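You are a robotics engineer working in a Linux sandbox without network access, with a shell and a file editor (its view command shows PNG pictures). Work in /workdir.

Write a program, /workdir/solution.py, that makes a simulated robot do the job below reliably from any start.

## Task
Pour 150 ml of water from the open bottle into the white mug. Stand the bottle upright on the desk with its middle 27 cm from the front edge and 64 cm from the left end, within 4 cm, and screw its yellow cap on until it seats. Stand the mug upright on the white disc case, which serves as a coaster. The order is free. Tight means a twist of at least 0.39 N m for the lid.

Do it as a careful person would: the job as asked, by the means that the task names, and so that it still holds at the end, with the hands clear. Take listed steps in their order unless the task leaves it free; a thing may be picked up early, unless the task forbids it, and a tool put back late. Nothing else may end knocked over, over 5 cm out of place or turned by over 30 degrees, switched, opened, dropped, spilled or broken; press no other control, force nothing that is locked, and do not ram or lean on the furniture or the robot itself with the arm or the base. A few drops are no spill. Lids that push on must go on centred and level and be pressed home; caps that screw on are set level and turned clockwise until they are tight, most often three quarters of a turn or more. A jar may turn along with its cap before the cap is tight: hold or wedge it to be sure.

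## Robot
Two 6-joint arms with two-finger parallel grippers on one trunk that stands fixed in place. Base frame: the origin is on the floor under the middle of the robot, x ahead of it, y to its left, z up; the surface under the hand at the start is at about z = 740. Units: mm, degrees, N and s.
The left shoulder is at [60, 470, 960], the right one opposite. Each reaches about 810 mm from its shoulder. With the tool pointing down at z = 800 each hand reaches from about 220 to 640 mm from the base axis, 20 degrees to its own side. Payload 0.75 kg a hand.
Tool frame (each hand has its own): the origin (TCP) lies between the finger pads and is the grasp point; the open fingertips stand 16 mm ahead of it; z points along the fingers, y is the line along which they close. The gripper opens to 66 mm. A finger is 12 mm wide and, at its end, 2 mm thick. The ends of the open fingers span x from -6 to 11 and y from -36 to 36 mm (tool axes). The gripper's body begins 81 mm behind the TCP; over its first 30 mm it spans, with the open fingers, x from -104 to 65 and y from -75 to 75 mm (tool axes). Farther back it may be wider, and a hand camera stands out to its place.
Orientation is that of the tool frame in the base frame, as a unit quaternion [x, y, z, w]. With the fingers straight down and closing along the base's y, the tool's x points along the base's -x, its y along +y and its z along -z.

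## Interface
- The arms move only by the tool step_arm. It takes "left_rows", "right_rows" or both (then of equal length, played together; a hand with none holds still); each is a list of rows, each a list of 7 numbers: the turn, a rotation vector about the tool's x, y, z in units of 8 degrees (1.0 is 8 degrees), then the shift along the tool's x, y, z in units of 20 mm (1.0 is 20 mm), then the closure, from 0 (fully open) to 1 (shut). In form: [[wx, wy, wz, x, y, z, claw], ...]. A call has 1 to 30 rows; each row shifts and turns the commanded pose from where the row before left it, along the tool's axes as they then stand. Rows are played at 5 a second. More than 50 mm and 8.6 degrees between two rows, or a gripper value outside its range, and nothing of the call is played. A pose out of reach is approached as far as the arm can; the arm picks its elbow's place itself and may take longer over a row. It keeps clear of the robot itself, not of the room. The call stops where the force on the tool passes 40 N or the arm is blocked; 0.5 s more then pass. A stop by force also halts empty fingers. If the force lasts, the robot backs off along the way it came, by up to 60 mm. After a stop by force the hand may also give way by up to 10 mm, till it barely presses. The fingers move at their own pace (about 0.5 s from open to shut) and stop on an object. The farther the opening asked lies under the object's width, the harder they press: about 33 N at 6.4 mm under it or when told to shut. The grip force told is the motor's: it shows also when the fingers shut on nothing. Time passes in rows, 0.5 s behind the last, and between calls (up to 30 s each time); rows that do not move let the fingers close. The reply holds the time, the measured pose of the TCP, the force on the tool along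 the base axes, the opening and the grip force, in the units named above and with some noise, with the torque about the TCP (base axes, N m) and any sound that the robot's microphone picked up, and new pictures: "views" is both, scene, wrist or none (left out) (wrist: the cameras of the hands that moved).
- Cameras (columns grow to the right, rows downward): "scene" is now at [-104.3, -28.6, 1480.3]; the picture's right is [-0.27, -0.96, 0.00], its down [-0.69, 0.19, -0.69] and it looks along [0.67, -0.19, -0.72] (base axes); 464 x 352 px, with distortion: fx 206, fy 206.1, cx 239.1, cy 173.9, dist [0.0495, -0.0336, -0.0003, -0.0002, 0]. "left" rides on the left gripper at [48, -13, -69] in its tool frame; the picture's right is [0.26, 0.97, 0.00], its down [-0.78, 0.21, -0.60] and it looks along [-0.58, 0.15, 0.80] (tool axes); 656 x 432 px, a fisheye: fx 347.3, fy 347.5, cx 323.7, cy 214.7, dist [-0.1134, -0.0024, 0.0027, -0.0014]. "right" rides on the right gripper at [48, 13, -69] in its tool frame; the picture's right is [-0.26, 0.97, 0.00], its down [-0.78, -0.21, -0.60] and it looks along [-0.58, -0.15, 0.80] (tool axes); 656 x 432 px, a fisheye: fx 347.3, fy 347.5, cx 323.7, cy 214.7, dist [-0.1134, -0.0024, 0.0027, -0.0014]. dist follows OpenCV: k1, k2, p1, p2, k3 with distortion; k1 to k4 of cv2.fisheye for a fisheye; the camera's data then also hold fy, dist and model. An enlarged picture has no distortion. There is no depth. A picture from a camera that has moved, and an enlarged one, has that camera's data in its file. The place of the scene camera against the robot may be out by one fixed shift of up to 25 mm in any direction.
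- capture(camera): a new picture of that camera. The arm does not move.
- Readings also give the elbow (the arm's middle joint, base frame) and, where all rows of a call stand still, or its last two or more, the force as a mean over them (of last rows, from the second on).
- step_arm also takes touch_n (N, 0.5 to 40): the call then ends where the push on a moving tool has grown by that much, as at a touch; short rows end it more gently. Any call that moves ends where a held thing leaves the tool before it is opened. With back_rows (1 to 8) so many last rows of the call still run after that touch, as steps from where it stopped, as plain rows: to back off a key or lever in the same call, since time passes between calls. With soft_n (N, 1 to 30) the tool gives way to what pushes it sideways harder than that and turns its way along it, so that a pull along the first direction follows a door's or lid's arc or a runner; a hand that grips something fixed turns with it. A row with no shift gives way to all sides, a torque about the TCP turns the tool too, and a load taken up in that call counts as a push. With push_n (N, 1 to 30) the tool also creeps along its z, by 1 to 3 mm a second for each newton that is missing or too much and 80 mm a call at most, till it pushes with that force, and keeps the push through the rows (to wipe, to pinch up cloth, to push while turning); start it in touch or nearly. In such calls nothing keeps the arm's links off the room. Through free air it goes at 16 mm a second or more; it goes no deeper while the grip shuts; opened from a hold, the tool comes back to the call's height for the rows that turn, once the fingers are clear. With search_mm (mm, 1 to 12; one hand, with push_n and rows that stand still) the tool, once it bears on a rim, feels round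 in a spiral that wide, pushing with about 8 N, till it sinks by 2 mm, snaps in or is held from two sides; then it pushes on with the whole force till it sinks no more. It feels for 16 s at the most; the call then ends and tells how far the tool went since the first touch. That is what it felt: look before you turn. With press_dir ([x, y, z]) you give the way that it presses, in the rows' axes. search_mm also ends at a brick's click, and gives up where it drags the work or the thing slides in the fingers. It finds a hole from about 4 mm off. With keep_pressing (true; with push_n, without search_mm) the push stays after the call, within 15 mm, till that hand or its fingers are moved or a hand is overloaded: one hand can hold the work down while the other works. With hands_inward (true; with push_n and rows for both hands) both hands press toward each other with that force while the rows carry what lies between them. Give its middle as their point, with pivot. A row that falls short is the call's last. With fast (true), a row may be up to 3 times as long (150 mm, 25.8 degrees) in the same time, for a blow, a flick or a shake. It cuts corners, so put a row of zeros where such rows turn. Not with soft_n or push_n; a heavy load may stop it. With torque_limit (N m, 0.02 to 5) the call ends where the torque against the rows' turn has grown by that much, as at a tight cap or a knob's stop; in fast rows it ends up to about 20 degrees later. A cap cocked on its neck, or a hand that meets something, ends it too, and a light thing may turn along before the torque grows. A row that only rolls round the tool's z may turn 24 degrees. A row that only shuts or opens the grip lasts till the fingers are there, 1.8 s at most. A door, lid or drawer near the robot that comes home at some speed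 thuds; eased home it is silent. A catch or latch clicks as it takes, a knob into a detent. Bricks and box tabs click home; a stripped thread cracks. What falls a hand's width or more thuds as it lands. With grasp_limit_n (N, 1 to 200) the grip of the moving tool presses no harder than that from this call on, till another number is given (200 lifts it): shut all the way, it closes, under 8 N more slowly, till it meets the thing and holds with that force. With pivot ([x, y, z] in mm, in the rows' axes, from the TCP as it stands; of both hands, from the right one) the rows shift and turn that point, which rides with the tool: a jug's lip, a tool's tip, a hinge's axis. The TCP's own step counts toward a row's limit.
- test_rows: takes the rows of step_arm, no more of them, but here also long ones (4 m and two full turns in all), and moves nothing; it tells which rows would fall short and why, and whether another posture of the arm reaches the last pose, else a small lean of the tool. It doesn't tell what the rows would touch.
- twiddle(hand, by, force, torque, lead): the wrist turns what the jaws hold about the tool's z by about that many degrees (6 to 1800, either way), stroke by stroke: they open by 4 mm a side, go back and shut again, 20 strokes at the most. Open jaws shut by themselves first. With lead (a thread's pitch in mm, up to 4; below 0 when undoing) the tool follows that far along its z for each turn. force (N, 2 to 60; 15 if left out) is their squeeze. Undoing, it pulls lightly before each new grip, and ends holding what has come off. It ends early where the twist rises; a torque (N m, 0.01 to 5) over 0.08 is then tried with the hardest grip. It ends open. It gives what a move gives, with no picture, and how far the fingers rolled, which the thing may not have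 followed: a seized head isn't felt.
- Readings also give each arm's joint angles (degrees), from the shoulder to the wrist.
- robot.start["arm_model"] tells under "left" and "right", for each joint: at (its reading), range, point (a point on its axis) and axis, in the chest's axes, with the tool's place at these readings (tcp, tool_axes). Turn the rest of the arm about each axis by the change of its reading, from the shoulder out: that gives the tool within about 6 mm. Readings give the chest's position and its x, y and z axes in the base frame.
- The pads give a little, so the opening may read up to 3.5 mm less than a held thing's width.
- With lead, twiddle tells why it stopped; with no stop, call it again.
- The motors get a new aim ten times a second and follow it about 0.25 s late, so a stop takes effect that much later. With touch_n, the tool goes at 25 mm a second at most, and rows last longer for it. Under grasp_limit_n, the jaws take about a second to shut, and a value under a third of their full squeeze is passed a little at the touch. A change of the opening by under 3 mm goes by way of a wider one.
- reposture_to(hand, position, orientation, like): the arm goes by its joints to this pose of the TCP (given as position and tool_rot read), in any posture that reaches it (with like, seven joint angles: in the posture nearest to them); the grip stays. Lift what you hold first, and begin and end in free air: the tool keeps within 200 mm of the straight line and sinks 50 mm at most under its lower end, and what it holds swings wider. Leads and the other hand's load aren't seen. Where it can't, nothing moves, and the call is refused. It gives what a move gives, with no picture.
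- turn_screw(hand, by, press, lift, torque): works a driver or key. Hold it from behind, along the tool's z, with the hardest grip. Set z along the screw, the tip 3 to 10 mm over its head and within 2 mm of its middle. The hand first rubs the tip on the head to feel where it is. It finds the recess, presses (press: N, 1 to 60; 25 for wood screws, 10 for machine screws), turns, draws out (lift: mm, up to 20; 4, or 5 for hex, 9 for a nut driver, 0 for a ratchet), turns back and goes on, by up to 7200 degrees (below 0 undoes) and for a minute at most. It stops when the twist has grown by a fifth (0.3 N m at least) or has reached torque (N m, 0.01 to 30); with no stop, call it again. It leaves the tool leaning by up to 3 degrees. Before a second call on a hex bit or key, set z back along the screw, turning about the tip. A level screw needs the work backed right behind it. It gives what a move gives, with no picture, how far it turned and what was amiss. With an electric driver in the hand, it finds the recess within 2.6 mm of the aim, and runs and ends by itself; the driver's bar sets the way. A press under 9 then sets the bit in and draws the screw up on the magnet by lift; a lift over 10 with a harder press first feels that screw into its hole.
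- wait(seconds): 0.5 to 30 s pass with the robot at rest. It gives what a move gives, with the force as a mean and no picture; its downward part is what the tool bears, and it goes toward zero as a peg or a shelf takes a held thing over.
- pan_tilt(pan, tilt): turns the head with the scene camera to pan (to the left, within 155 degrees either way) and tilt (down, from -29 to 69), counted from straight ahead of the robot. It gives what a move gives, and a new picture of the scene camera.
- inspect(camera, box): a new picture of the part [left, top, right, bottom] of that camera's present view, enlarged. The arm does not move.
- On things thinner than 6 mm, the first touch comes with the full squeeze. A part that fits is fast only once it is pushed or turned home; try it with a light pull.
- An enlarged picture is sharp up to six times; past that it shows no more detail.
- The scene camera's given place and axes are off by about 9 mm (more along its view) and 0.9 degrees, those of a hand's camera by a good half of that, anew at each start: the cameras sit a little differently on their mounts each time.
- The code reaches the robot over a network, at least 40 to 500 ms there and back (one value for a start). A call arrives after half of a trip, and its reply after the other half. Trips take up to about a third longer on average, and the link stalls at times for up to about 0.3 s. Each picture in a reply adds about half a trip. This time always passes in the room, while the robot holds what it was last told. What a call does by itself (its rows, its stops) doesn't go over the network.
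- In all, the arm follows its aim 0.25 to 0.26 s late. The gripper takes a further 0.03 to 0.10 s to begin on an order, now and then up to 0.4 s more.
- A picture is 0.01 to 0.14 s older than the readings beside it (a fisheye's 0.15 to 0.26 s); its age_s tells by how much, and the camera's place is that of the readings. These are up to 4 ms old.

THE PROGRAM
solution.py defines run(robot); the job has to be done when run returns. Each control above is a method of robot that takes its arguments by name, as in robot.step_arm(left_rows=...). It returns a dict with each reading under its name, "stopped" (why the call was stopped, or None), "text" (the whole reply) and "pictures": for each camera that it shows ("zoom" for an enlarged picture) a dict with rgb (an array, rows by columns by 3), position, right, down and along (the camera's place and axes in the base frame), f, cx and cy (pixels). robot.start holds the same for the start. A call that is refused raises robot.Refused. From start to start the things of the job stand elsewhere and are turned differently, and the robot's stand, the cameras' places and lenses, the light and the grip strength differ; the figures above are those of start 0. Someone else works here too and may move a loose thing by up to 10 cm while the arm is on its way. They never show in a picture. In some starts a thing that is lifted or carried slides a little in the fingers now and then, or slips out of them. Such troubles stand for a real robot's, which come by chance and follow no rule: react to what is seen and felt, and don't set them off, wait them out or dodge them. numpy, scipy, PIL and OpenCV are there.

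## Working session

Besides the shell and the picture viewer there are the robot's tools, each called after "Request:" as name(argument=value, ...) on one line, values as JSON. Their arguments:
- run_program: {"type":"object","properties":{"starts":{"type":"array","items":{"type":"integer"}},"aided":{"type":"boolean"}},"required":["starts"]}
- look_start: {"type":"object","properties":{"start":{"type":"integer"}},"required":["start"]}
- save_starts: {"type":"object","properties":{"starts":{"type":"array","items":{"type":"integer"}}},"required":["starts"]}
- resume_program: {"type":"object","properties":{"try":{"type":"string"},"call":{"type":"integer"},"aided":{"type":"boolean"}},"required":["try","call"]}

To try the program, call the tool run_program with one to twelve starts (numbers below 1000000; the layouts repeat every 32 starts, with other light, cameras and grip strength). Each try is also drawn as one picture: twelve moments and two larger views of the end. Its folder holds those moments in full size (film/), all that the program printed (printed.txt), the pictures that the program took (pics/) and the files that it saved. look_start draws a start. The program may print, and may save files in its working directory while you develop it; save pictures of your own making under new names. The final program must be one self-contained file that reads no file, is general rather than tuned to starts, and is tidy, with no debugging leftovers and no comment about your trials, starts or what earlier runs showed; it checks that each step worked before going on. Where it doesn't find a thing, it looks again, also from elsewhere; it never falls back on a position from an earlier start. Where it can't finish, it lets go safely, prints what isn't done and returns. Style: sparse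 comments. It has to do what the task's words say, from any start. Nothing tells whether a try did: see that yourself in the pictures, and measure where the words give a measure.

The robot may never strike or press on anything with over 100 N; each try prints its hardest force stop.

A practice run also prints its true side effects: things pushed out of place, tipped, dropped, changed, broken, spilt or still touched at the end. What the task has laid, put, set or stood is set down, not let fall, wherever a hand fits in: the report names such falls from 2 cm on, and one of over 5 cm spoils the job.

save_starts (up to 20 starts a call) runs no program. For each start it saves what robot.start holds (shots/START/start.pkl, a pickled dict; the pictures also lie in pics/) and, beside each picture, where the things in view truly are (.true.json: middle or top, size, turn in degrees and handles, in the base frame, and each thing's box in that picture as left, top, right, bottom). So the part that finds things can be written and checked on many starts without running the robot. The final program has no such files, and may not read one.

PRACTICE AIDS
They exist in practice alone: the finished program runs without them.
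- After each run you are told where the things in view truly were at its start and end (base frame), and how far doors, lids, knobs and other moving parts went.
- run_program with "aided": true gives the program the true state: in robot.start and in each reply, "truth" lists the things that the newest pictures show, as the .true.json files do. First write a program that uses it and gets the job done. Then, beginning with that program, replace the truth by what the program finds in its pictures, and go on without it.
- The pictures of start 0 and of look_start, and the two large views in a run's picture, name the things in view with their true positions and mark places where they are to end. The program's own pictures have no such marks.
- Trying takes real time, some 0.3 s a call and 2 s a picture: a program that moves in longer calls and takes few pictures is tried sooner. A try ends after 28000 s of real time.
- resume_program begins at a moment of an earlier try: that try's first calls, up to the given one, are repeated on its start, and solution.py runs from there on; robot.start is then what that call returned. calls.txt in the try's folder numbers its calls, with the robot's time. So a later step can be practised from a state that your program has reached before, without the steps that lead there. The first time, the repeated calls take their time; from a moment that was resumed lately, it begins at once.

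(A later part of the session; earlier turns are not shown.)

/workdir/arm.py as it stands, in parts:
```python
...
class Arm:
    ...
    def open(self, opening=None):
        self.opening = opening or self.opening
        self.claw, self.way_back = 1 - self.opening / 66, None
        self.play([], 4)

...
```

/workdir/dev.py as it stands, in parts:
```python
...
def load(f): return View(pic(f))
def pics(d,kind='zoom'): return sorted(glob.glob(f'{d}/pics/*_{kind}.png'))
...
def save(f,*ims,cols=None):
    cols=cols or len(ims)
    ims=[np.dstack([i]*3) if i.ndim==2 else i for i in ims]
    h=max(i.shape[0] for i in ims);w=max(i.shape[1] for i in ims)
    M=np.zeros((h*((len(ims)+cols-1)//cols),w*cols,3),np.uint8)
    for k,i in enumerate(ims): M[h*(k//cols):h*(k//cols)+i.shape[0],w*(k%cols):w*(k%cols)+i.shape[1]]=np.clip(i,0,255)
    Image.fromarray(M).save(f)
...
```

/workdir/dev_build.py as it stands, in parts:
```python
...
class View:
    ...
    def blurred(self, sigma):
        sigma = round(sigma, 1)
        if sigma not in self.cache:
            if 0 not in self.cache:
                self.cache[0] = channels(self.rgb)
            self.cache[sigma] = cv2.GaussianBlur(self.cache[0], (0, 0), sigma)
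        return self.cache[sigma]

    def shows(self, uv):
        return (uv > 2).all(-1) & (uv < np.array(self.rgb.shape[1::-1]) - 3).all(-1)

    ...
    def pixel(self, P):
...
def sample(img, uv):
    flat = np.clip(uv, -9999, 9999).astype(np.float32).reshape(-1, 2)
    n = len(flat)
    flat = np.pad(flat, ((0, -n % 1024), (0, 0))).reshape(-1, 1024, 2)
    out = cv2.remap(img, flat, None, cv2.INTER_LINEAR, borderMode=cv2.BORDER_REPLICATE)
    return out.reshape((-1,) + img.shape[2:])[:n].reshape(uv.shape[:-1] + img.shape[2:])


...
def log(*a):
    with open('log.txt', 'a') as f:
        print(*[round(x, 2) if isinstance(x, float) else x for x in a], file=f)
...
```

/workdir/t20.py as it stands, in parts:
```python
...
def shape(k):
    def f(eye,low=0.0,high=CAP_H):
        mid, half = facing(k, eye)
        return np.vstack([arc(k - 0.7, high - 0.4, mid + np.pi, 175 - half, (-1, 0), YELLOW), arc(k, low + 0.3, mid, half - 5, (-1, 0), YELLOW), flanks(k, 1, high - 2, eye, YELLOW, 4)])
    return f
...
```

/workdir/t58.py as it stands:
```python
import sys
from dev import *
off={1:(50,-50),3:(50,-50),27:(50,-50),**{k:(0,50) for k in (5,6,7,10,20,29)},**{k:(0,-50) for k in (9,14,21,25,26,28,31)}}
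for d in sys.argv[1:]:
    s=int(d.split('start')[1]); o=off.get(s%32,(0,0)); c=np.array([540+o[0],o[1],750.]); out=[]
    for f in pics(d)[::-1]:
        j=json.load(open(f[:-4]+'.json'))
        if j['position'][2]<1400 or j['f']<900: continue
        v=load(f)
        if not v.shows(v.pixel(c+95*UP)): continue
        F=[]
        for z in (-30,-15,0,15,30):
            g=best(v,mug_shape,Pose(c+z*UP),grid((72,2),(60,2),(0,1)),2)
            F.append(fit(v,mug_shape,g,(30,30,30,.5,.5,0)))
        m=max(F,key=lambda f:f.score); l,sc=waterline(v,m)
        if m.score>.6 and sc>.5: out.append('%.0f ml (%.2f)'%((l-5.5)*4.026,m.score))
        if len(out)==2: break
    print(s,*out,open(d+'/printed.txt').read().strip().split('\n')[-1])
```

```bash
cd /workdir; OMP_NUM_THREADS=1 python3 t58.py runs/052_start* runs/053_start*
```

```text
236 158 ml (0.91) 157 ml (0.91) Done, with about 157 ml in the mug.
237 148 ml (0.88) 150 ml (0.82) Done, with about 148 ml in the mug.
238 148 ml (0.92) 144 ml (0.95) Done, with about 148 ml in the mug.
239 145 ml (0.86) 147 ml (1.00) Done, with about 145 ml in the mug.
240 143 ml (0.88) 143 ml (0.87) Done, with about 142 ml in the mug.
241 148 ml (0.78) 147 ml (0.79) Done, with about 147 ml in the mug.
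242 151 ml (0.86) 150 ml (0.89) Done, with about 150 ml in the mug.
243 143 ml (0.86) 144 ml (0.84) Done, with about 143 ml in the mug.
244 147 ml (0.90) 148 ml (0.91) Done, with about 147 ml in the mug.
245 153 ml (0.89) 151 ml (0.92) Done, with about 152 ml in the mug.
246 148 ml (0.87) 149 ml (0.86) Done, with about 149 ml in the mug.
247 149 ml (0.91) 150 ml (0.98) Done, with about 149 ml in the mug.
248 153 ml (0.87) 154 ml (0.89) Done, with about 154 ml in the mug.
249 157 ml (0.83) 158 ml (0.83) Done, with about 156 ml in the mug.
250 150 ml (0.83) 149 ml (0.84) Done, with about 149 ml in the mug.
251 159 ml (0.80) 161 ml (0.83) Done, with about 159 ml in the mug.
252 151 ml (0.80) 151 ml (0.82) Done, with about 150 ml in the mug.
253 147 ml (0.86) 151 ml (0.83) Done, with about 148 ml in the mug.
254 145 ml (0.90) 146 ml (0.83) Done, with about 146 ml in the mug.
255 144 ml (0.89) 146 ml (0.92) Done, with about 144 ml in the mug.
257 155 ml (0.93) 156 ml (0.97) Done, with about 154 ml in the mug.
259 150 ml (0.89) 152 ml (0.89) Done, with about 150 ml in the mug.
269 146 ml (0.81) 146 ml (0.80) Done, with about 145 ml in the mug.
283 147 ml (0.90) 146 ml (0.87) Done, with about 148 ml in the mug.
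```

```bash
cd /workdir; cmp solution.py old/solution_051.py && echo "solution.py = tested build"; ls runs/053_start248/film; awk '$4!="inspect" && $4!="step_arm"{print}' runs/053_start248/calls.txt | tr '\n' ';' | cut -c1-900
```

```text
solution.py = tested build
00_0s.png
01_25s.png
02_60s.png
03_84s.png
04_122s.png
05_173s.png
06_248s.png
07_349s.png
08_486s.png
09_570s.png
10_670s.png
11_746s.png
4 8.1 s reposture_to;8 16.2 s reposture_to;9 17.3 s pan_tilt;19 22.4 s pan_tilt;22 23.8 s pan_tilt;23 25.3 s pan_tilt;26 27.2 s pan_tilt;34 35.7 s reposture_to;71 93.3 s reposture_to;99 138.3 s reposture_to;141 188.8 s reposture_to;189 255.9 s reposture_to;193 260.8 s reposture_to;323 490.1 s reposture_to;327 495.8 s reposture_to;335 501.4 s reposture_to;356 533.4 s reposture_to;366 544.8 s reposture_to;490 714.3 s reposture_to;508 742.9 s reposture_to;
```

View /workdir/runs/053_start248/film.png

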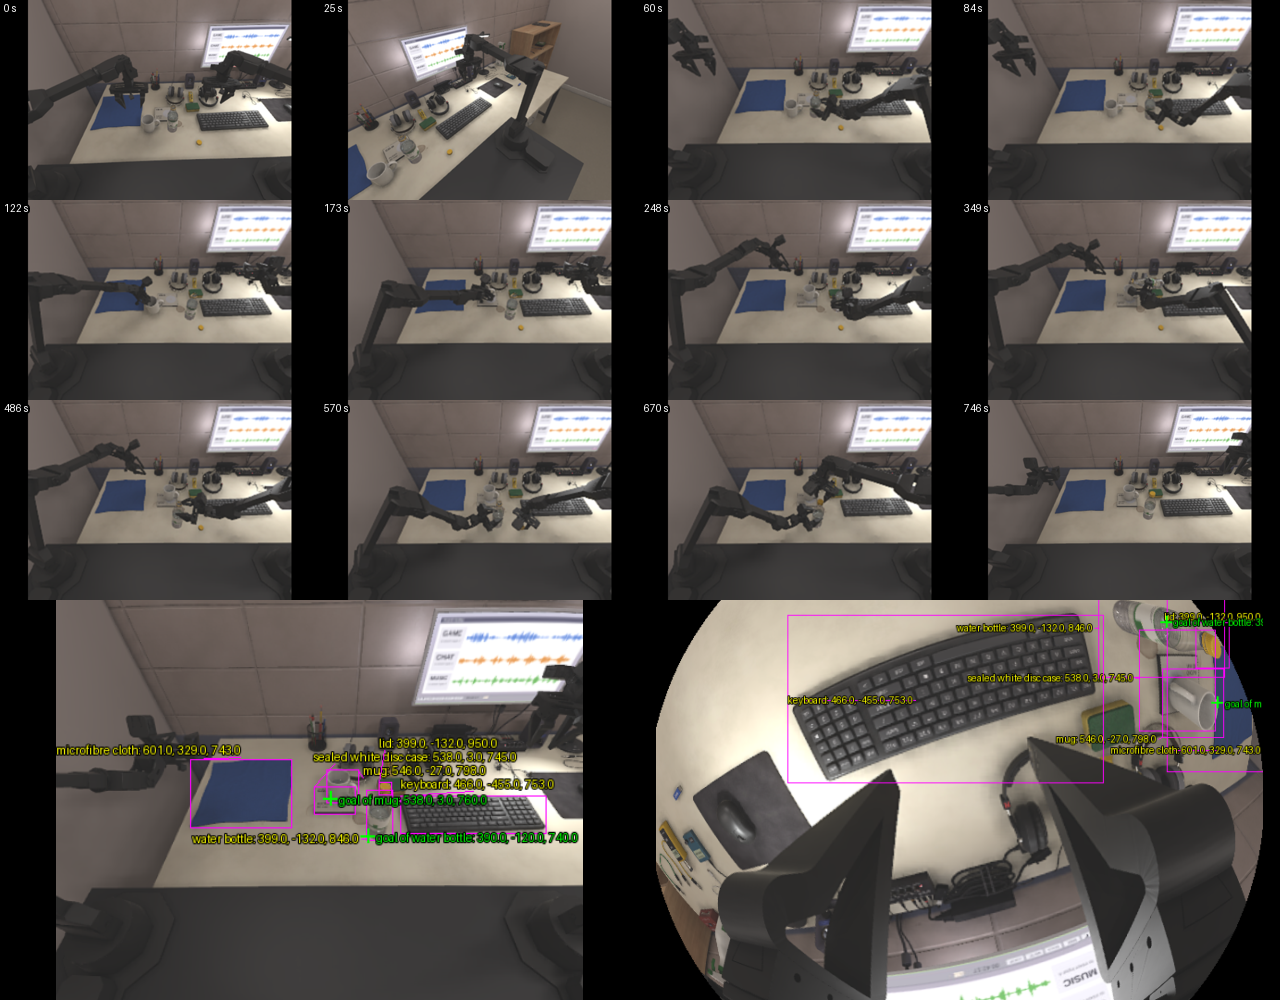

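View /workdir/runs/053_start251/film.png

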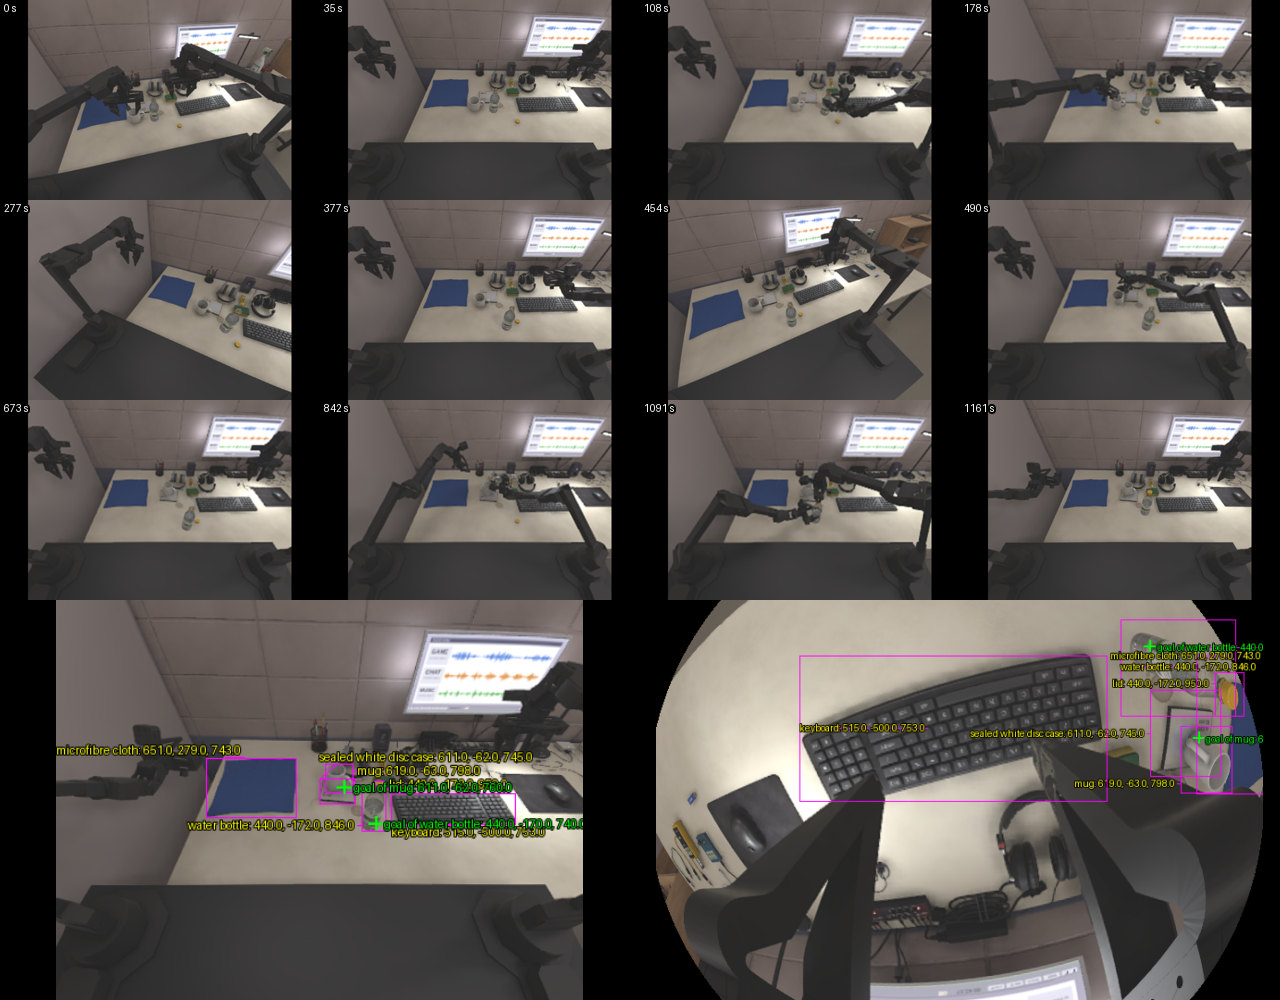

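```bash
cd /workdir && cat > t59.py <<'EOF'
import sys
from dev import *
d=sys.argv[1]
X,Y=np.meshgrid(np.arange(405,525,1.),np.arange(-300,-215,1.),indexing='ij'); P=np.dstack([X,Y,0*X+760]); ref=None
for f in pics(d):
    j=json.load(open(f[:-4]+'.json'))
    if j['position'][2]<1400 or not 500<j['f']<800: continue
    v=load(f); uv=v.pixel(P)
    if not v.shows(uv).all(): continue
    im=sample(v.blurred(.7)[...,:1].copy(),uv)[...,0].astype(np.float32) if False else cv2.remap(v.blurred(.7)[...,0].copy(),uv.astype(np.float32),None,cv2.INTER_LINEAR)
    if ref is None: ref=im
    r=cv2.matchTemplate(im,ref[12:-12,12:-12],cv2.TM_CCOEFF_NORMED); i=np.unravel_index(r.argmax(),r.shape)
    print(os.path.basename(f)[:3],np.array(i)-12,round(float(r.max()),2),j.get('time_s',''))
EOF
python3 t59.py runs/053_start248; sed -n '160,200p' runs/053_start248/calls.txt | tr '\n' ';'
```

```text
012 [0 0] 1.0 
017 [0 0] 1.0 
029 [0 0] 1.0 
031 [0 0] 1.0 
034 [0 0] 1.0 
084 [0 0] 0.96 
119 [0 0] 0.96 
121 [0 0] 0.96 
131 [0 0] 0.96 
138 [0 0] 0.96 
166 [0 0] 0.96 
169 [0 0] 0.96 
172 [0 0] 0.96 
223 [ 2 -9] 0.6 
227 [ 2 -9] 0.6 
370 [ 2 -5] 1.0 
374 [ 2 -5] 1.0 
402 [ 2 -5] 1.0 
558 [ 2 -5] 1.0 
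561 [ 2 -5] 1.0 
160 208.1 s inspect;161 209.0 s inspect;162 210.6 s step_arm;163 211.7 s step_arm;164 211.8 s inspect;165 216.1 s step_arm;166 218.8 s step_arm;167 218.9 s inspect;168 221.9 s step_arm;169 223.0 s step_arm;170 224.2 s step_arm;171 226.3 s step_arm;172 227.9 s step_arm;173 227.9 s inspect;174 228.2 s inspect;175 230.2 s step_arm;176 231.3 s step_arm;177 232.5 s step_arm;178 232.5 s inspect;179 235.0 s step_arm;180 236.5 s step_arm;181 238.1 s step_arm;182 239.8 s step_arm;183 241.4 s step_arm;184 241.4 s inspect;185 246.7 s step_arm;186 248.3 s step_arm;187 252.0 s step_arm;188 254.2 s step_arm;189 255.9 s reposture_to;190 257.2 s step_arm;191 258.6 s step_arm;192 259.3 s step_arm;193 260.8 s reposture_to;194 260.8 s inspect;195 261.8 s inspect;196 262.4 s inspect;197 262.6 s inspect;198 262.9 s inspect;199 264.3 s step_arm;200 269.5 s step_arm;
```

```bash
cd /workdir && cat > t56.py <<'EOF'
from dev import *
d='runs/053_start248'
r=lambda a,h=330: cv2.resize(a,(int(a.shape[1]*h/a.shape[0]),h),interpolation=cv2.INTER_AREA)
F=[f for f in pics(d) if 200<int(os.path.basename(f)[:3])<226]
for f in F:
    j=json.load(open(f[:-4]+'.json')); print(os.path.basename(f),np.round(j['position']),round(j['f']))
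H=[f for f in F if json.load(open(f[:-4]+'.json'))['position'][2]<1400][-2:]
a=cv2.imread(d+'/film/06_248s.png')[...,::-1]; h,w=a.shape[:2]; print(a.shape)
save('pics/m.png',*[r(load(f).rgb) for f in H],cv2.resize(np.ascontiguousarray(a[int(.38*h):int(.68*h),int(.45*w):int(.8*w)]),(500,330),interpolation=cv2.INTER_CUBIC))
EOF
python3 t56.py
```

```text
201_zoom.png [-103.    0. 1477.] 1222
205_zoom.png [ 352. -207.  818.] 342
212_zoom.png [ 382. -166.  834.] 298
223_zoom.png [-103.    0. 1477.] 640
224_zoom.png [-103.    0. 1477.] 1411
(400, 640, 3)
```

View /workdir/pics/m.png

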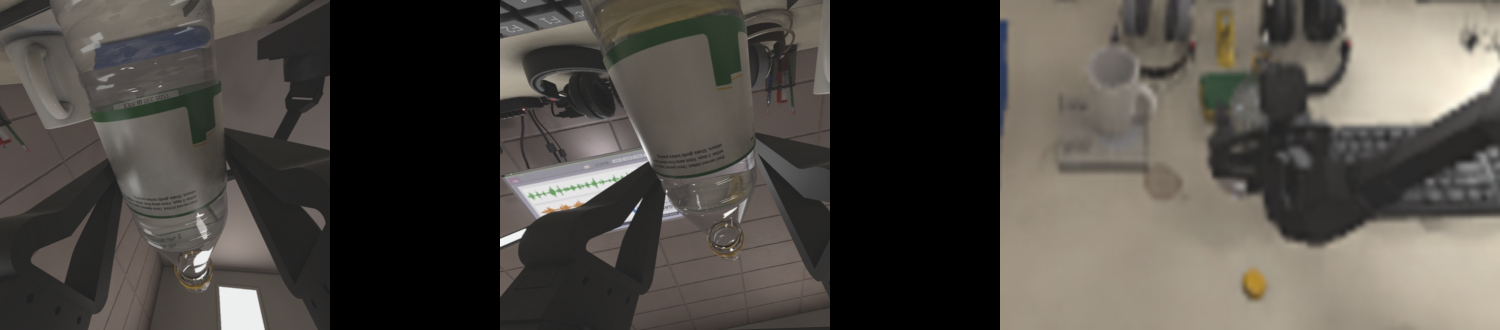

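```bash
cd /workdir && python3 lg.py 046_start219 'pinch' 120 m | grep -v "cands\| dz\|spot\|TRUE lid\|TRUE bottle" | cut -c1-135 | head -84; cat > t60.py <<'EOF'
import glob,re,numpy as np
N=lambda s:[float(x) for x in re.findall(r'-?\d+\.?\d*',s)]
off={1:(50,-50),3:(50,-50),27:(50,-50),**{k:(0,50) for k in (5,6,7,10,20,29)},**{k:(0,-50) for k in (9,14,21,25,26,28,31)}}
out=[]
for d in sorted(sum([glob.glob(f'runs/{p}_start*') for p in ('035','036','037','038','046')],[])):
    L=open(d+'/log.txt').read().split('\n'); o=off.get(int(d.split('start')[1])%32,(0,0))
    i=next((i for i,l in enumerate(L) if l.startswith('watch')),None)
    if i is None: continue
    l=next(l for l in L[i::-1] if 'TRUE' in l and 'bottle' in l); p=N(l.split('[')[1])[:3]
    out.append((round(p[1]-o[1]-32+230),round(p[2]-106.5-740)))
print('gap to keyboard, height over desk',sorted(out))
EOF
python3 t60.py
```

```text
pinch ('left', (6), (9), (-25), (-30), (1), (55))
L97 [492 76.8 893] err [-0.7 0.5 -3] [0.4 0.2 0.2] F [-1 -1 5] q [48 29 100 -89 18 104] w 44.1 
 see mug [468 63.5 746] [0.4 -1.7] 0.65 in tool [46.3 -24.1 18.4] v50
L100 [488 81.6 837] err [-0.2 1.5 -2.6] [0.2 0.2 0.3] F [-1 3 6] q [49 35 102 -110 21 125] w 7.8 
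 TRUE mug [468, 29, 789] -94 2 [739, 839] 
L106 [488 81.6 867] err [1.4 -1.6 -6] [0.1 -0.2 -0] F [3 -4 -12] q [49 32 101 -102 20 116] w 5 
 TRUE mug [482, 21, 815] -85 10 [757, 872] 
MISSED the mug has slid in the fingers
 TRUE mug [482, 21, 815] -85 10 [758, 873] 
L109 [488 81.6 867] err [6.1 -6.7 -27.5] [-2.9 -2.6 0.1] F [-0 0 8] q [49 36 101 -121 23 136] w 5 
L110 [494 74.9 840] err [1.1 0.6 0.7] [-0.2 -0.2 0.2] F [-0 1 1] q [49 36 101 -121 23 136] w 43.9 
L111 [494 74.9 920] err [-3.4 5.1 -29] [2.3 1.9 0.3] F [-0 -1 -8] q [49 29 100 -93 20 107] w 44.1 
L112 [494 74.9 1055] err [0.1 1 -29.6] [2.2 2 0.2] F [0 2 -9] q [49 18 89 -45 28 55] w 44.1 
L113 [400 470 1100] err [3.1 -0.8 -15.1] [0.2 2.3 -0.1] F [0 -1 -8] q [0 -2 87 -0 97 0] w 44.1 
===== seat_mug
L119 [400 470 1100] err [2.9 -0.4 -12] [0.1 2.1 0] F [4 1 -4] q [0 -2 87 -0 97 0] w 44.1 
L120 [407 69.3 1055] err [-1 3.4 -7.9] [0.9 1 0.2] F [-9 14 -6] q [53 19 70 -12 70 29] w 44.1 
L123 [407 69.3 941] err [-1.9 2.3 -1.1] [0.3 0.4 0.1] F [3 -2 6] q [53 22 86 -14 51 35] w 44.1 
 see mug [488 30.4 741] [1.7 0.8] 0.72 in tool [-42.7 0.4 133] v58
pinch ('left', (4), (9), (-26), (-30), (1), (55))
L132 [510 52.3 893] err [-1.3 0.1 -3.9] [0.2 0.2 -0.2] F [-3 1 4] q [48 33 92 -78 18 92] w 44.1 
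 see mug [492 33.9 744] [1.3 1] 0.76 in tool [44.3 -21.1 24.6] v65
L135 [513 56.1 833] err [1.6 0.8 -0.7] [0.1 -0.1 -0.4] F [1 -0 6] q [48 40 92 -106 17 121] w 10.1 
 TRUE mug [498, 7, 788] -71 1 [740, 837] 
L141 [513 56.1 863] err [0.7 -2.1 -4.9] [-0.1 -0 -0.1] F [4 -3 -12] q [48 37 92 -95 17 109] w 5.6 
 TRUE mug [513, -3, 816] -58 12 [756, 877] 
MISSED the mug has slid in the fingers
 TRUE mug [513, -3, 817] -58 12 [756, 877] 
L144 [513 56.1 863] err [4.9 -7.7 -25.2] [-2.8 -2.6 0.1] F [-4 5 9] q [48 41 92 -117 19 133] w 5.6 
L145 [518 48.4 838] err [0.5 0.4 0.4] [0 0 0] F [-1 1 -1] q [48 41 92 -117 19 132] w 44.6 
L146 [518 48.4 918] err [-4.5 6.2 -33] [2 1.7 0.2] F [-1 0 -8] q [48 34 92 -89 17 103] w 44.6 
L147 [518 48.4 1055] err [-0.7 -0.5 -35.5] [2.2 1.9 -0.1] F [-1 1 -9] q [48 24 81 -39 28 50] w 44.6 
L148 [400 470 1100] err [5.7 -0.9 -10] [0.2 1.3 -0.1] F [16 -1 6] q [0 -2 86 -0 97 0] w 44.6 
===== seat_mug
L160 [400 470 1100] err [3 0 -10.7] [0.1 1.5 -0.1] F [8 -1 1] q [0 -2 87 -0 97 -0] w 44.6 
L161 [426 36.9 1055] err [-1.5 3 -9.2] [0.6 0.9 0.2] F [-12 18 -10] q [54 28 56 -11 75 28] w 44.6 
L168 [426 36.9 941] err [-0.5 -0.6 -6.4] [0.2 0.5 -0] F [2 -3 6] q [54 30 74 -13 55 33] w 44.6 
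 see mug [517 -5.9 747] [-10 2.3] 0.75 in tool [-37.6 -1.2 120] v83
pinch ('left', (-8), (9), (-26), (-29), (1), (55))
L182 [520 18.3 901] err [-0.3 2.3 -6.8] [0.9 0.6 0.3] F [-2 0 -8] q [52 39 87 -105 25 116] w 44.6 
 see mug [518 0.2 748] [-8.7 2] 0.83 in tool [49 -25.6 14.5] v90
L188 [524 24 840] err [0.4 1.6 0.1] [0.3 0.3 -0.1] F [-9 9 6] q [51 45 87 -118 26 130] w 8.7 
 TRUE mug [521, -25, 796] -56 13 [734, 858] 
L194 [524 24 870] err [1.2 -0.1 -4.4] [0.1 -0.2 0.3] F [-0 1 -12] q [51 42 87 -112 25 124] w 7.7 
 TRUE mug [527, -29, 824] -52 16 [758, 889] 
L199 [544 12.4 869] err [0.6 1 6.7] [-0.2 0.2 0.2] F [-2 1 2] q [50 44 81 -106 22 116] w 7.7 
 TRUE mug [545, -39, 834] -52 16 [769, 899] 
L201 [563 0.9 869] err [-3.5 2.5 0.3] [0.4 0.5 0] F [-14 13 4] q [49 48 75 -100 20 108] w 7.7 
 TRUE mug [560, -48, 826] -53 16 [762, 891] 
L203 [583 -10.7 868] err [-3 3.9 -0.9] [0.2 0.7 0.2] F [-14 13 4] q [48 52 67 -90 18 97] w 7.7 
 TRUE mug [580, -58, 824] -54 16 [760, 889] 
L205 [603 -22.2 868] err [-3.6 1.8 -1.5] [0.2 0.4 0] F [-14 15 6] q [47 56 57 -75 17 81] w 7.7 
 TRUE mug [599, -71, 823] -54 16 [758, 887] 
L207 [603 -22.2 868] err [-0.6 -0.3 -0.4] [0.2 0.4 0] F [-14 16 6] q [47 57 55 -72 17 78] w 7.7 
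 TRUE mug [602, -73, 823] -54 16 [759, 888] 
L209 [603 -22.2 868] err [2.5 0.1 -16.3] [-0.7 -0.1 0.4] F [-12 12 10] q [47 59 55 -80 17 87] w 7.7 
L210 [605 -22.1 852] err [1.1 0.3 1.6] [-0.4 -0.3 0.3] F [2 -2 1] q [46 59 55 -82 17 88] w 43.9 
L211 [605 -22.1 932] err [-2.5 3.5 -38.1] [2.2 1.7 -0.1] F [-1 2 -8] q [46 54 55 -58 20 63] w 44 
L212 [601 -17.7 1055] err [2.2 0 -37.6] [2.3 1.6 -0] F [0 2 -9] q [46 48 43 -32 33 34] w 44 
L213 [400 470 1100] err [5.6 -0.8 -10.1] [0.3 1.1 0.1] F [15 -0 6] q [0 -2 86 -0 97 0] w 44 
 TRUE mug [619, -71, 798] -42 0 [750, 845] 
 TRUE sealed white disc case [600, -59, 745] [142, 125, 10] -94 0 [740, 750]
===== pour
place [378 -122 751] [-70 70 0]
L225 [400 470 1100] err [3 -0.2 -10] [0.1 1.6 0.1] F [6 0 1] q [0 -2 86 -0 97 0] w 66 
L226 [582 76.3 1029] err [1 3 -10.4] [1.1 1.1 0.1] F [-27 14 -7] q [27 48 34 35 72 -54] w 66 
 see mug [604 -64.2 763] [0.8 2.6] 0.7 in tool [8.9 -4.3 214] v101
gap to keyboard, height over desk [(-1, 28), (6, 18), (10, 32), (12, 32), (13, 18), (18, 28), (21, 34), (23, 28), (26, 20), (27, 34), (28, 26), (28, 38), (31, 26), (32, 30), (33, 24), (33, 24), (34, 26), (34, 40), (35, 32), (35, 34), (36, 32), (37, 34), (38, 18), (38, 34), (39, 30), (40, 34), (41, 26), (42, 32), (43, 30), (44, 26), (46, 36), (47, 30), (48, 24), (48, 30), (48, 44), (50, 36), (53, 30), (56, 34), (56, 38), (56, 42), (71, 36)]
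```

```bash
cd /workdir && cat > t61.py <<'EOF'
import glob,re,numpy as np
N=lambda s:[float(x) for x in re.findall(r'-?\d+\.?\d*',s)]
out=[]
for d in sorted(sum([glob.glob(f'runs/{p}_start*') for p in ('033','035','036','037','038','046')],[])):
    L=open(d+'/log.txt').read().split('\n'); rec=None
    for l in L:
        if l.startswith('pinch (') : rec=dict(d=d[5:].replace('start',''),lean=N(l.replace('float64','').replace('int64',''))[-1],s=[],end=''); out.append(rec)
        elif rec is None: continue
        elif l.startswith(('left #','right #')): w=float(l.split(' w ')[1].split()[0])
        elif 'TRUE mug' in l and w<20: n=N(l.split('TRUE mug')[1]); rec['s'].append((w,n[7],n[8]))
        elif l.startswith('MISSED'): rec['end']='SLID' if 'slid' in l else l[7:30]; rec=None
        elif l.startswith('====='): rec=None
for r in sorted([r for r in out if r['s']],key=lambda r:r['s'][0][0]):
    s=r['s']
    if r['end'] or s[0][0]>6 or min(x[0] for x in s)<.85*s[0][0]: print(r['d'],int(r['lean']),' '.join('%.1f/%d/%d'%(w,t,z-740) for w,t,z in s),r['end'])
print(len(out),np.percentile([r['s'][0][0] for r in out if r['s']],[0,10,50,90,100]))
EOF
python3 t61.py
```

```text
037_115 30 5.6/7/-5 4.4/8/14 4.4/9/26 4.4/8/20 4.4/8/19 4.4/8/18 4.4/8/18 4.4/8/16 4.4/8/16 
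037_118 30 6.1/6/-4 4.9/8/19 4.9/9/28 4.9/9/28 4.9/9/25 4.4/11/22 4.0/11/19 4.0/12/19 
035_110 22 6.2/1/9 5.6/1/23 the right arm stopped: 
035_105 22 6.3/1/-1 4.4/3/7 SLID
038_131 50 6.3/1/10 6.2/1/20 6.2/2/26 6.2/2/27 6.2/2/24 
038_133 22 6.5/2/-2 6.4/1/26 6.4/2/35 6.4/2/34 6.4/2/33 6.4/2/31 6.4/1/30 6.2/3/24 6.2/3/24 6.2/3/24 
038_124 22 6.6/1/-1 6.6/2/25 6.6/3/33 6.6/2/27 6.6/2/27 6.6/2/26 6.6/2/23 6.6/2/23 
038_128 30 6.6/3/-3 6.3/3/21 6.3/3/28 6.3/3/24 6.3/3/23 5.3/4/10 5.3/5/8 5.3/5/8 
037_117 22 6.7/1/-1 6.7/2/28 6.7/2/28 6.7/2/29 6.7/3/33 6.7/2/36 6.7/2/34 6.7/2/33 6.7/2/33 
033_58 30 6.9/4/-1 5.5/8/28 5.5/8/35 5.5/7/31 5.1/7/30 5.1/7/29 5.1/7/28 4.6/11/21 SLID
037_113 30 6.9/3/-1 6.6/4/24 6.6/5/38 6.6/5/37 6.6/5/37 6.6/5/33 6.6/5/30 6.6/6/27 6.6/6/26 6.6/6/25 6.6/6/25 6.6/6/25 
037_114 30 7.0/4/-4 5.7/9/17 5.7/10/29 5.7/9/25 5.7/9/23 5.7/10/24 5.7/9/23 5.7/9/22 5.7/10/21 5.7/10/21 
038_130 30 7.1/5/-4 5.3/8/14 5.3/9/24 5.3/8/20 5.3/8/18 5.3/8/17 5.3/7/17 5.3/7/13 5.3/8/17 
038_131 30 7.1/5/-5 7.1/6/18 4.3/6/10 SLID
038_141 30 7.2/1/0 7.2/1/30 7.2/1/37 7.2/0/41 7.2/1/40 7.2/1/37 7.2/2/35 7.2/2/31 
046_141 30 7.2/0/0 7.2/0/27 7.2/0/35 7.2/0/35 7.2/2/28 7.2/2/26 7.2/2/25 7.2/2/25 
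037_122 30 7.3/2/-1 6.7/4/27 6.6/4/27 6.6/5/27 6.6/5/30 6.6/5/30 6.6/5/28 6.6/5/27 6.6/5/27 
033_48 30 7.4/3/-1 7.2/4/27 7.2/4/38 7.2/5/33 7.2/6/29 7.2/6/26 7.1/6/22 7.1/6/18 7.1/7/15 6.0/7/16 
033_55 30 7.4/1/0 7.3/2/26 7.3/2/38 7.3/2/37 6.6/2/34 6.6/2/33 6.6/2/31 6.6/2/31 
037_114 30 7.4/4/-4 4.6/11/16 SLID
046_205 50 7.6/2/0 7.5/4/17 6.6/10/16 6.6/10/21 5.1/12/19 SLID
038_129 30 7.7/2/-1 7.6/5/29 7.6/5/40 7.6/5/36 7.6/5/36 7.6/5/35 7.6/5/34 7.6/5/33 7.6/5/33 
035_108 44 7.8/3/-2 5.3/0/8 SLID
037_112 30 7.8/2/-1 7.8/1/29 5.1/5/7 SLID
038_126 37 7.8/5/-3 7.0/5/22 6.9/6/33 6.9/6/30 6.9/6/31 6.9/6/29 6.9/6/29 6.9/6/26 6.9/6/26 
046_205 50 7.8/0/10 7.2/2/23 7.2/3/35 7.2/3/29 
046_219 55 7.8/2/-1 5.0/10/17 SLID
035_109 30 7.9/0/0 7.6/1/30 7.5/2/35 7.5/2/34 7.5/2/33 7.6/2/30 7.6/2/30 7.6/2/30 
038_132 37 8.1/5/-2 7.8/6/28 7.8/6/35 7.8/6/32 7.8/6/31 7.8/6/30 7.2/7/28 7.1/8/26 6.8/7/25 6.8/7/25 
037_112 37 8.3/5/-1 8.2/4/22 8.2/5/35 8.2/5/32 8.9/6/32 8.9/6/29 8.9/6/26 8.9/6/25 8.9/7/25 8.9/7/25 
037_123 37 8.3/1/-1 7.9/5/23 7.8/4/22 7.8/4/22 7.8/4/22 7.8/4/24 7.8/5/33 7.8/5/30 7.8/5/30 
036_65 44 8.4/1/0 7.8/3/20 7.8/4/30 7.8/3/32 7.8/4/30 7.8/4/31 7.8/4/31 7.8/4/30 7.6/3/25 
038_131 37 8.4/17/-15 8.0/18/17 8.0/18/22 8.0/18/25 7.9/17/20 7.9/17/18 7.9/17/19 7.9/17/19 the mug isn't on the mi
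038_142 44 8.4/2/-1 8.4/2/26 8.4/2/27 8.4/3/37 8.4/3/36 8.4/4/29 8.4/5/27 8.4/5/27 
036_67 37 8.5/2/-2 7.7/2/21 7.7/2/28 7.7/3/28 7.7/2/23 7.7/2/22 7.7/2/21 7.7/2/20 7.7/2/20 
037_121 50 8.5/0/0 8.2/1/21 8.2/1/24 8.2/1/33 7.4/4/29 7.3/2/26 7.3/2/22 7.3/2/20 7.3/2/20 
046_205 50 8.5/2/10 6.1/8/23 SLID
035_100 37 8.6/1/-1 7.8/5/29 7.8/6/40 7.8/5/37 7.8/5/36 7.8/5/34 7.8/5/31 7.8/5/29 7.8/5/28 7.8/5/28 
036_100 37 8.6/5/-1 8.5/5/29 8.5/6/42 8.5/6/40 8.5/6/39 8.5/5/38 8.7/5/37 8.7/6/35 8.7/5/34 
046_219 55 8.7/13/-6 7.7/16/18 7.7/16/29 7.7/16/22 7.7/16/20 7.7/16/18 7.7/16/19 
036_108 37 8.8/5/-3 6.8/9/18 6.7/10/20 6.7/10/27 6.7/11/26 6.7/11/25 6.7/11/24 6.7/12/23 6.7/12/23 
046_120 37 9.0/2/-1 7.3/7/16 7.2/8/30 7.2/7/26 7.2/7/25 7.2/7/23 7.2/6/21 7.2/6/20 7.2/6/20 
033_43 37 9.1/1/0 8.0/6/19 7.9/6/32 7.9/5/30 7.9/5/26 7.9/4/23 7.9/3/20 7.9/3/18 7.9/2/17 7.9/2/17 
033_44 44 9.1/4/-3 8.6/3/23 8.5/3/29 8.5/5/36 8.5/4/30 8.5/4/27 8.3/5/27 8.3/5/25 8.3/5/25 
033_36 37 9.2/1/0 8.0/4/20 8.0/5/30 8.0/4/25 8.0/3/23 8.0/3/22 8.0/3/20 8.0/3/18 8.0/3/17 8.0/3/17 
033_63 44 9.4/0/0 8.7/3/24 8.7/5/37 8.6/4/34 8.6/3/29 8.6/3/28 8.6/2/26 8.6/2/25 8.6/2/24 8.6/2/25 
035_108 37 9.4/3/-1 5.3/1/4 SLID
033_35 50 9.8/1/-1 8.1/4/23 8.1/5/32 8.1/4/31 8.1/4/29 8.1/4/29 8.1/4/28 8.1/4/26 8.1/4/26 
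038_127 44 9.8/2/0 8.0/8/29 8.0/8/35 8.0/8/38 8.0/7/35 8.0/7/34 8.0/6/31 6.9/10/25 SLID
033_59 55 10.1/1/0 8.4/5/25 8.4/6/36 8.4/6/35 8.4/6/33 8.4/6/31 8.4/5/30 8.4/6/28 8.4/6/28 
046_219 55 10.1/1/0 5.6/12/16 SLID
037_119 44 10.5/1/0 8.1/9/18 8.0/8/20 8.0/8/21 8.0/9/29 8.0/9/31 8.0/8/26 8.0/8/25 8.0/8/25 
037_120 44 10.8/2/-1 10.0/2/28 10.0/2/27 10.0/2/28 9.9/2/34 9.9/2/33 9.9/2/28 9.7/3/22 9.3/3/21 9.3/4/15 
035_110 44 10.9/1/-1 8.5/5/23 8.5/5/24 8.4/5/29 8.4/6/30 8.4/6/26 4.5/18/13 4.5/18/13 the mug isn't on the mi
038_126 37 12.2/2/-1 7.0/12/20 SLID
86 [ 4.4   5.5   7.75  9.8  12.2 ]
```

```bash
cd /workdir && cmp solution.py old/solution_051.py && echo same && wc -l solution.py job.py arm.py per.py vis.py lib0.py && ls runs | tail -5
```

```text
same
  1353 solution.py
   666 job.py
   282 arm.py
   103 per.py
   203 vis.py
   148 lib0.py
  2755 total
053_start255
053_start257
053_start259
053_start269
053_start283
```

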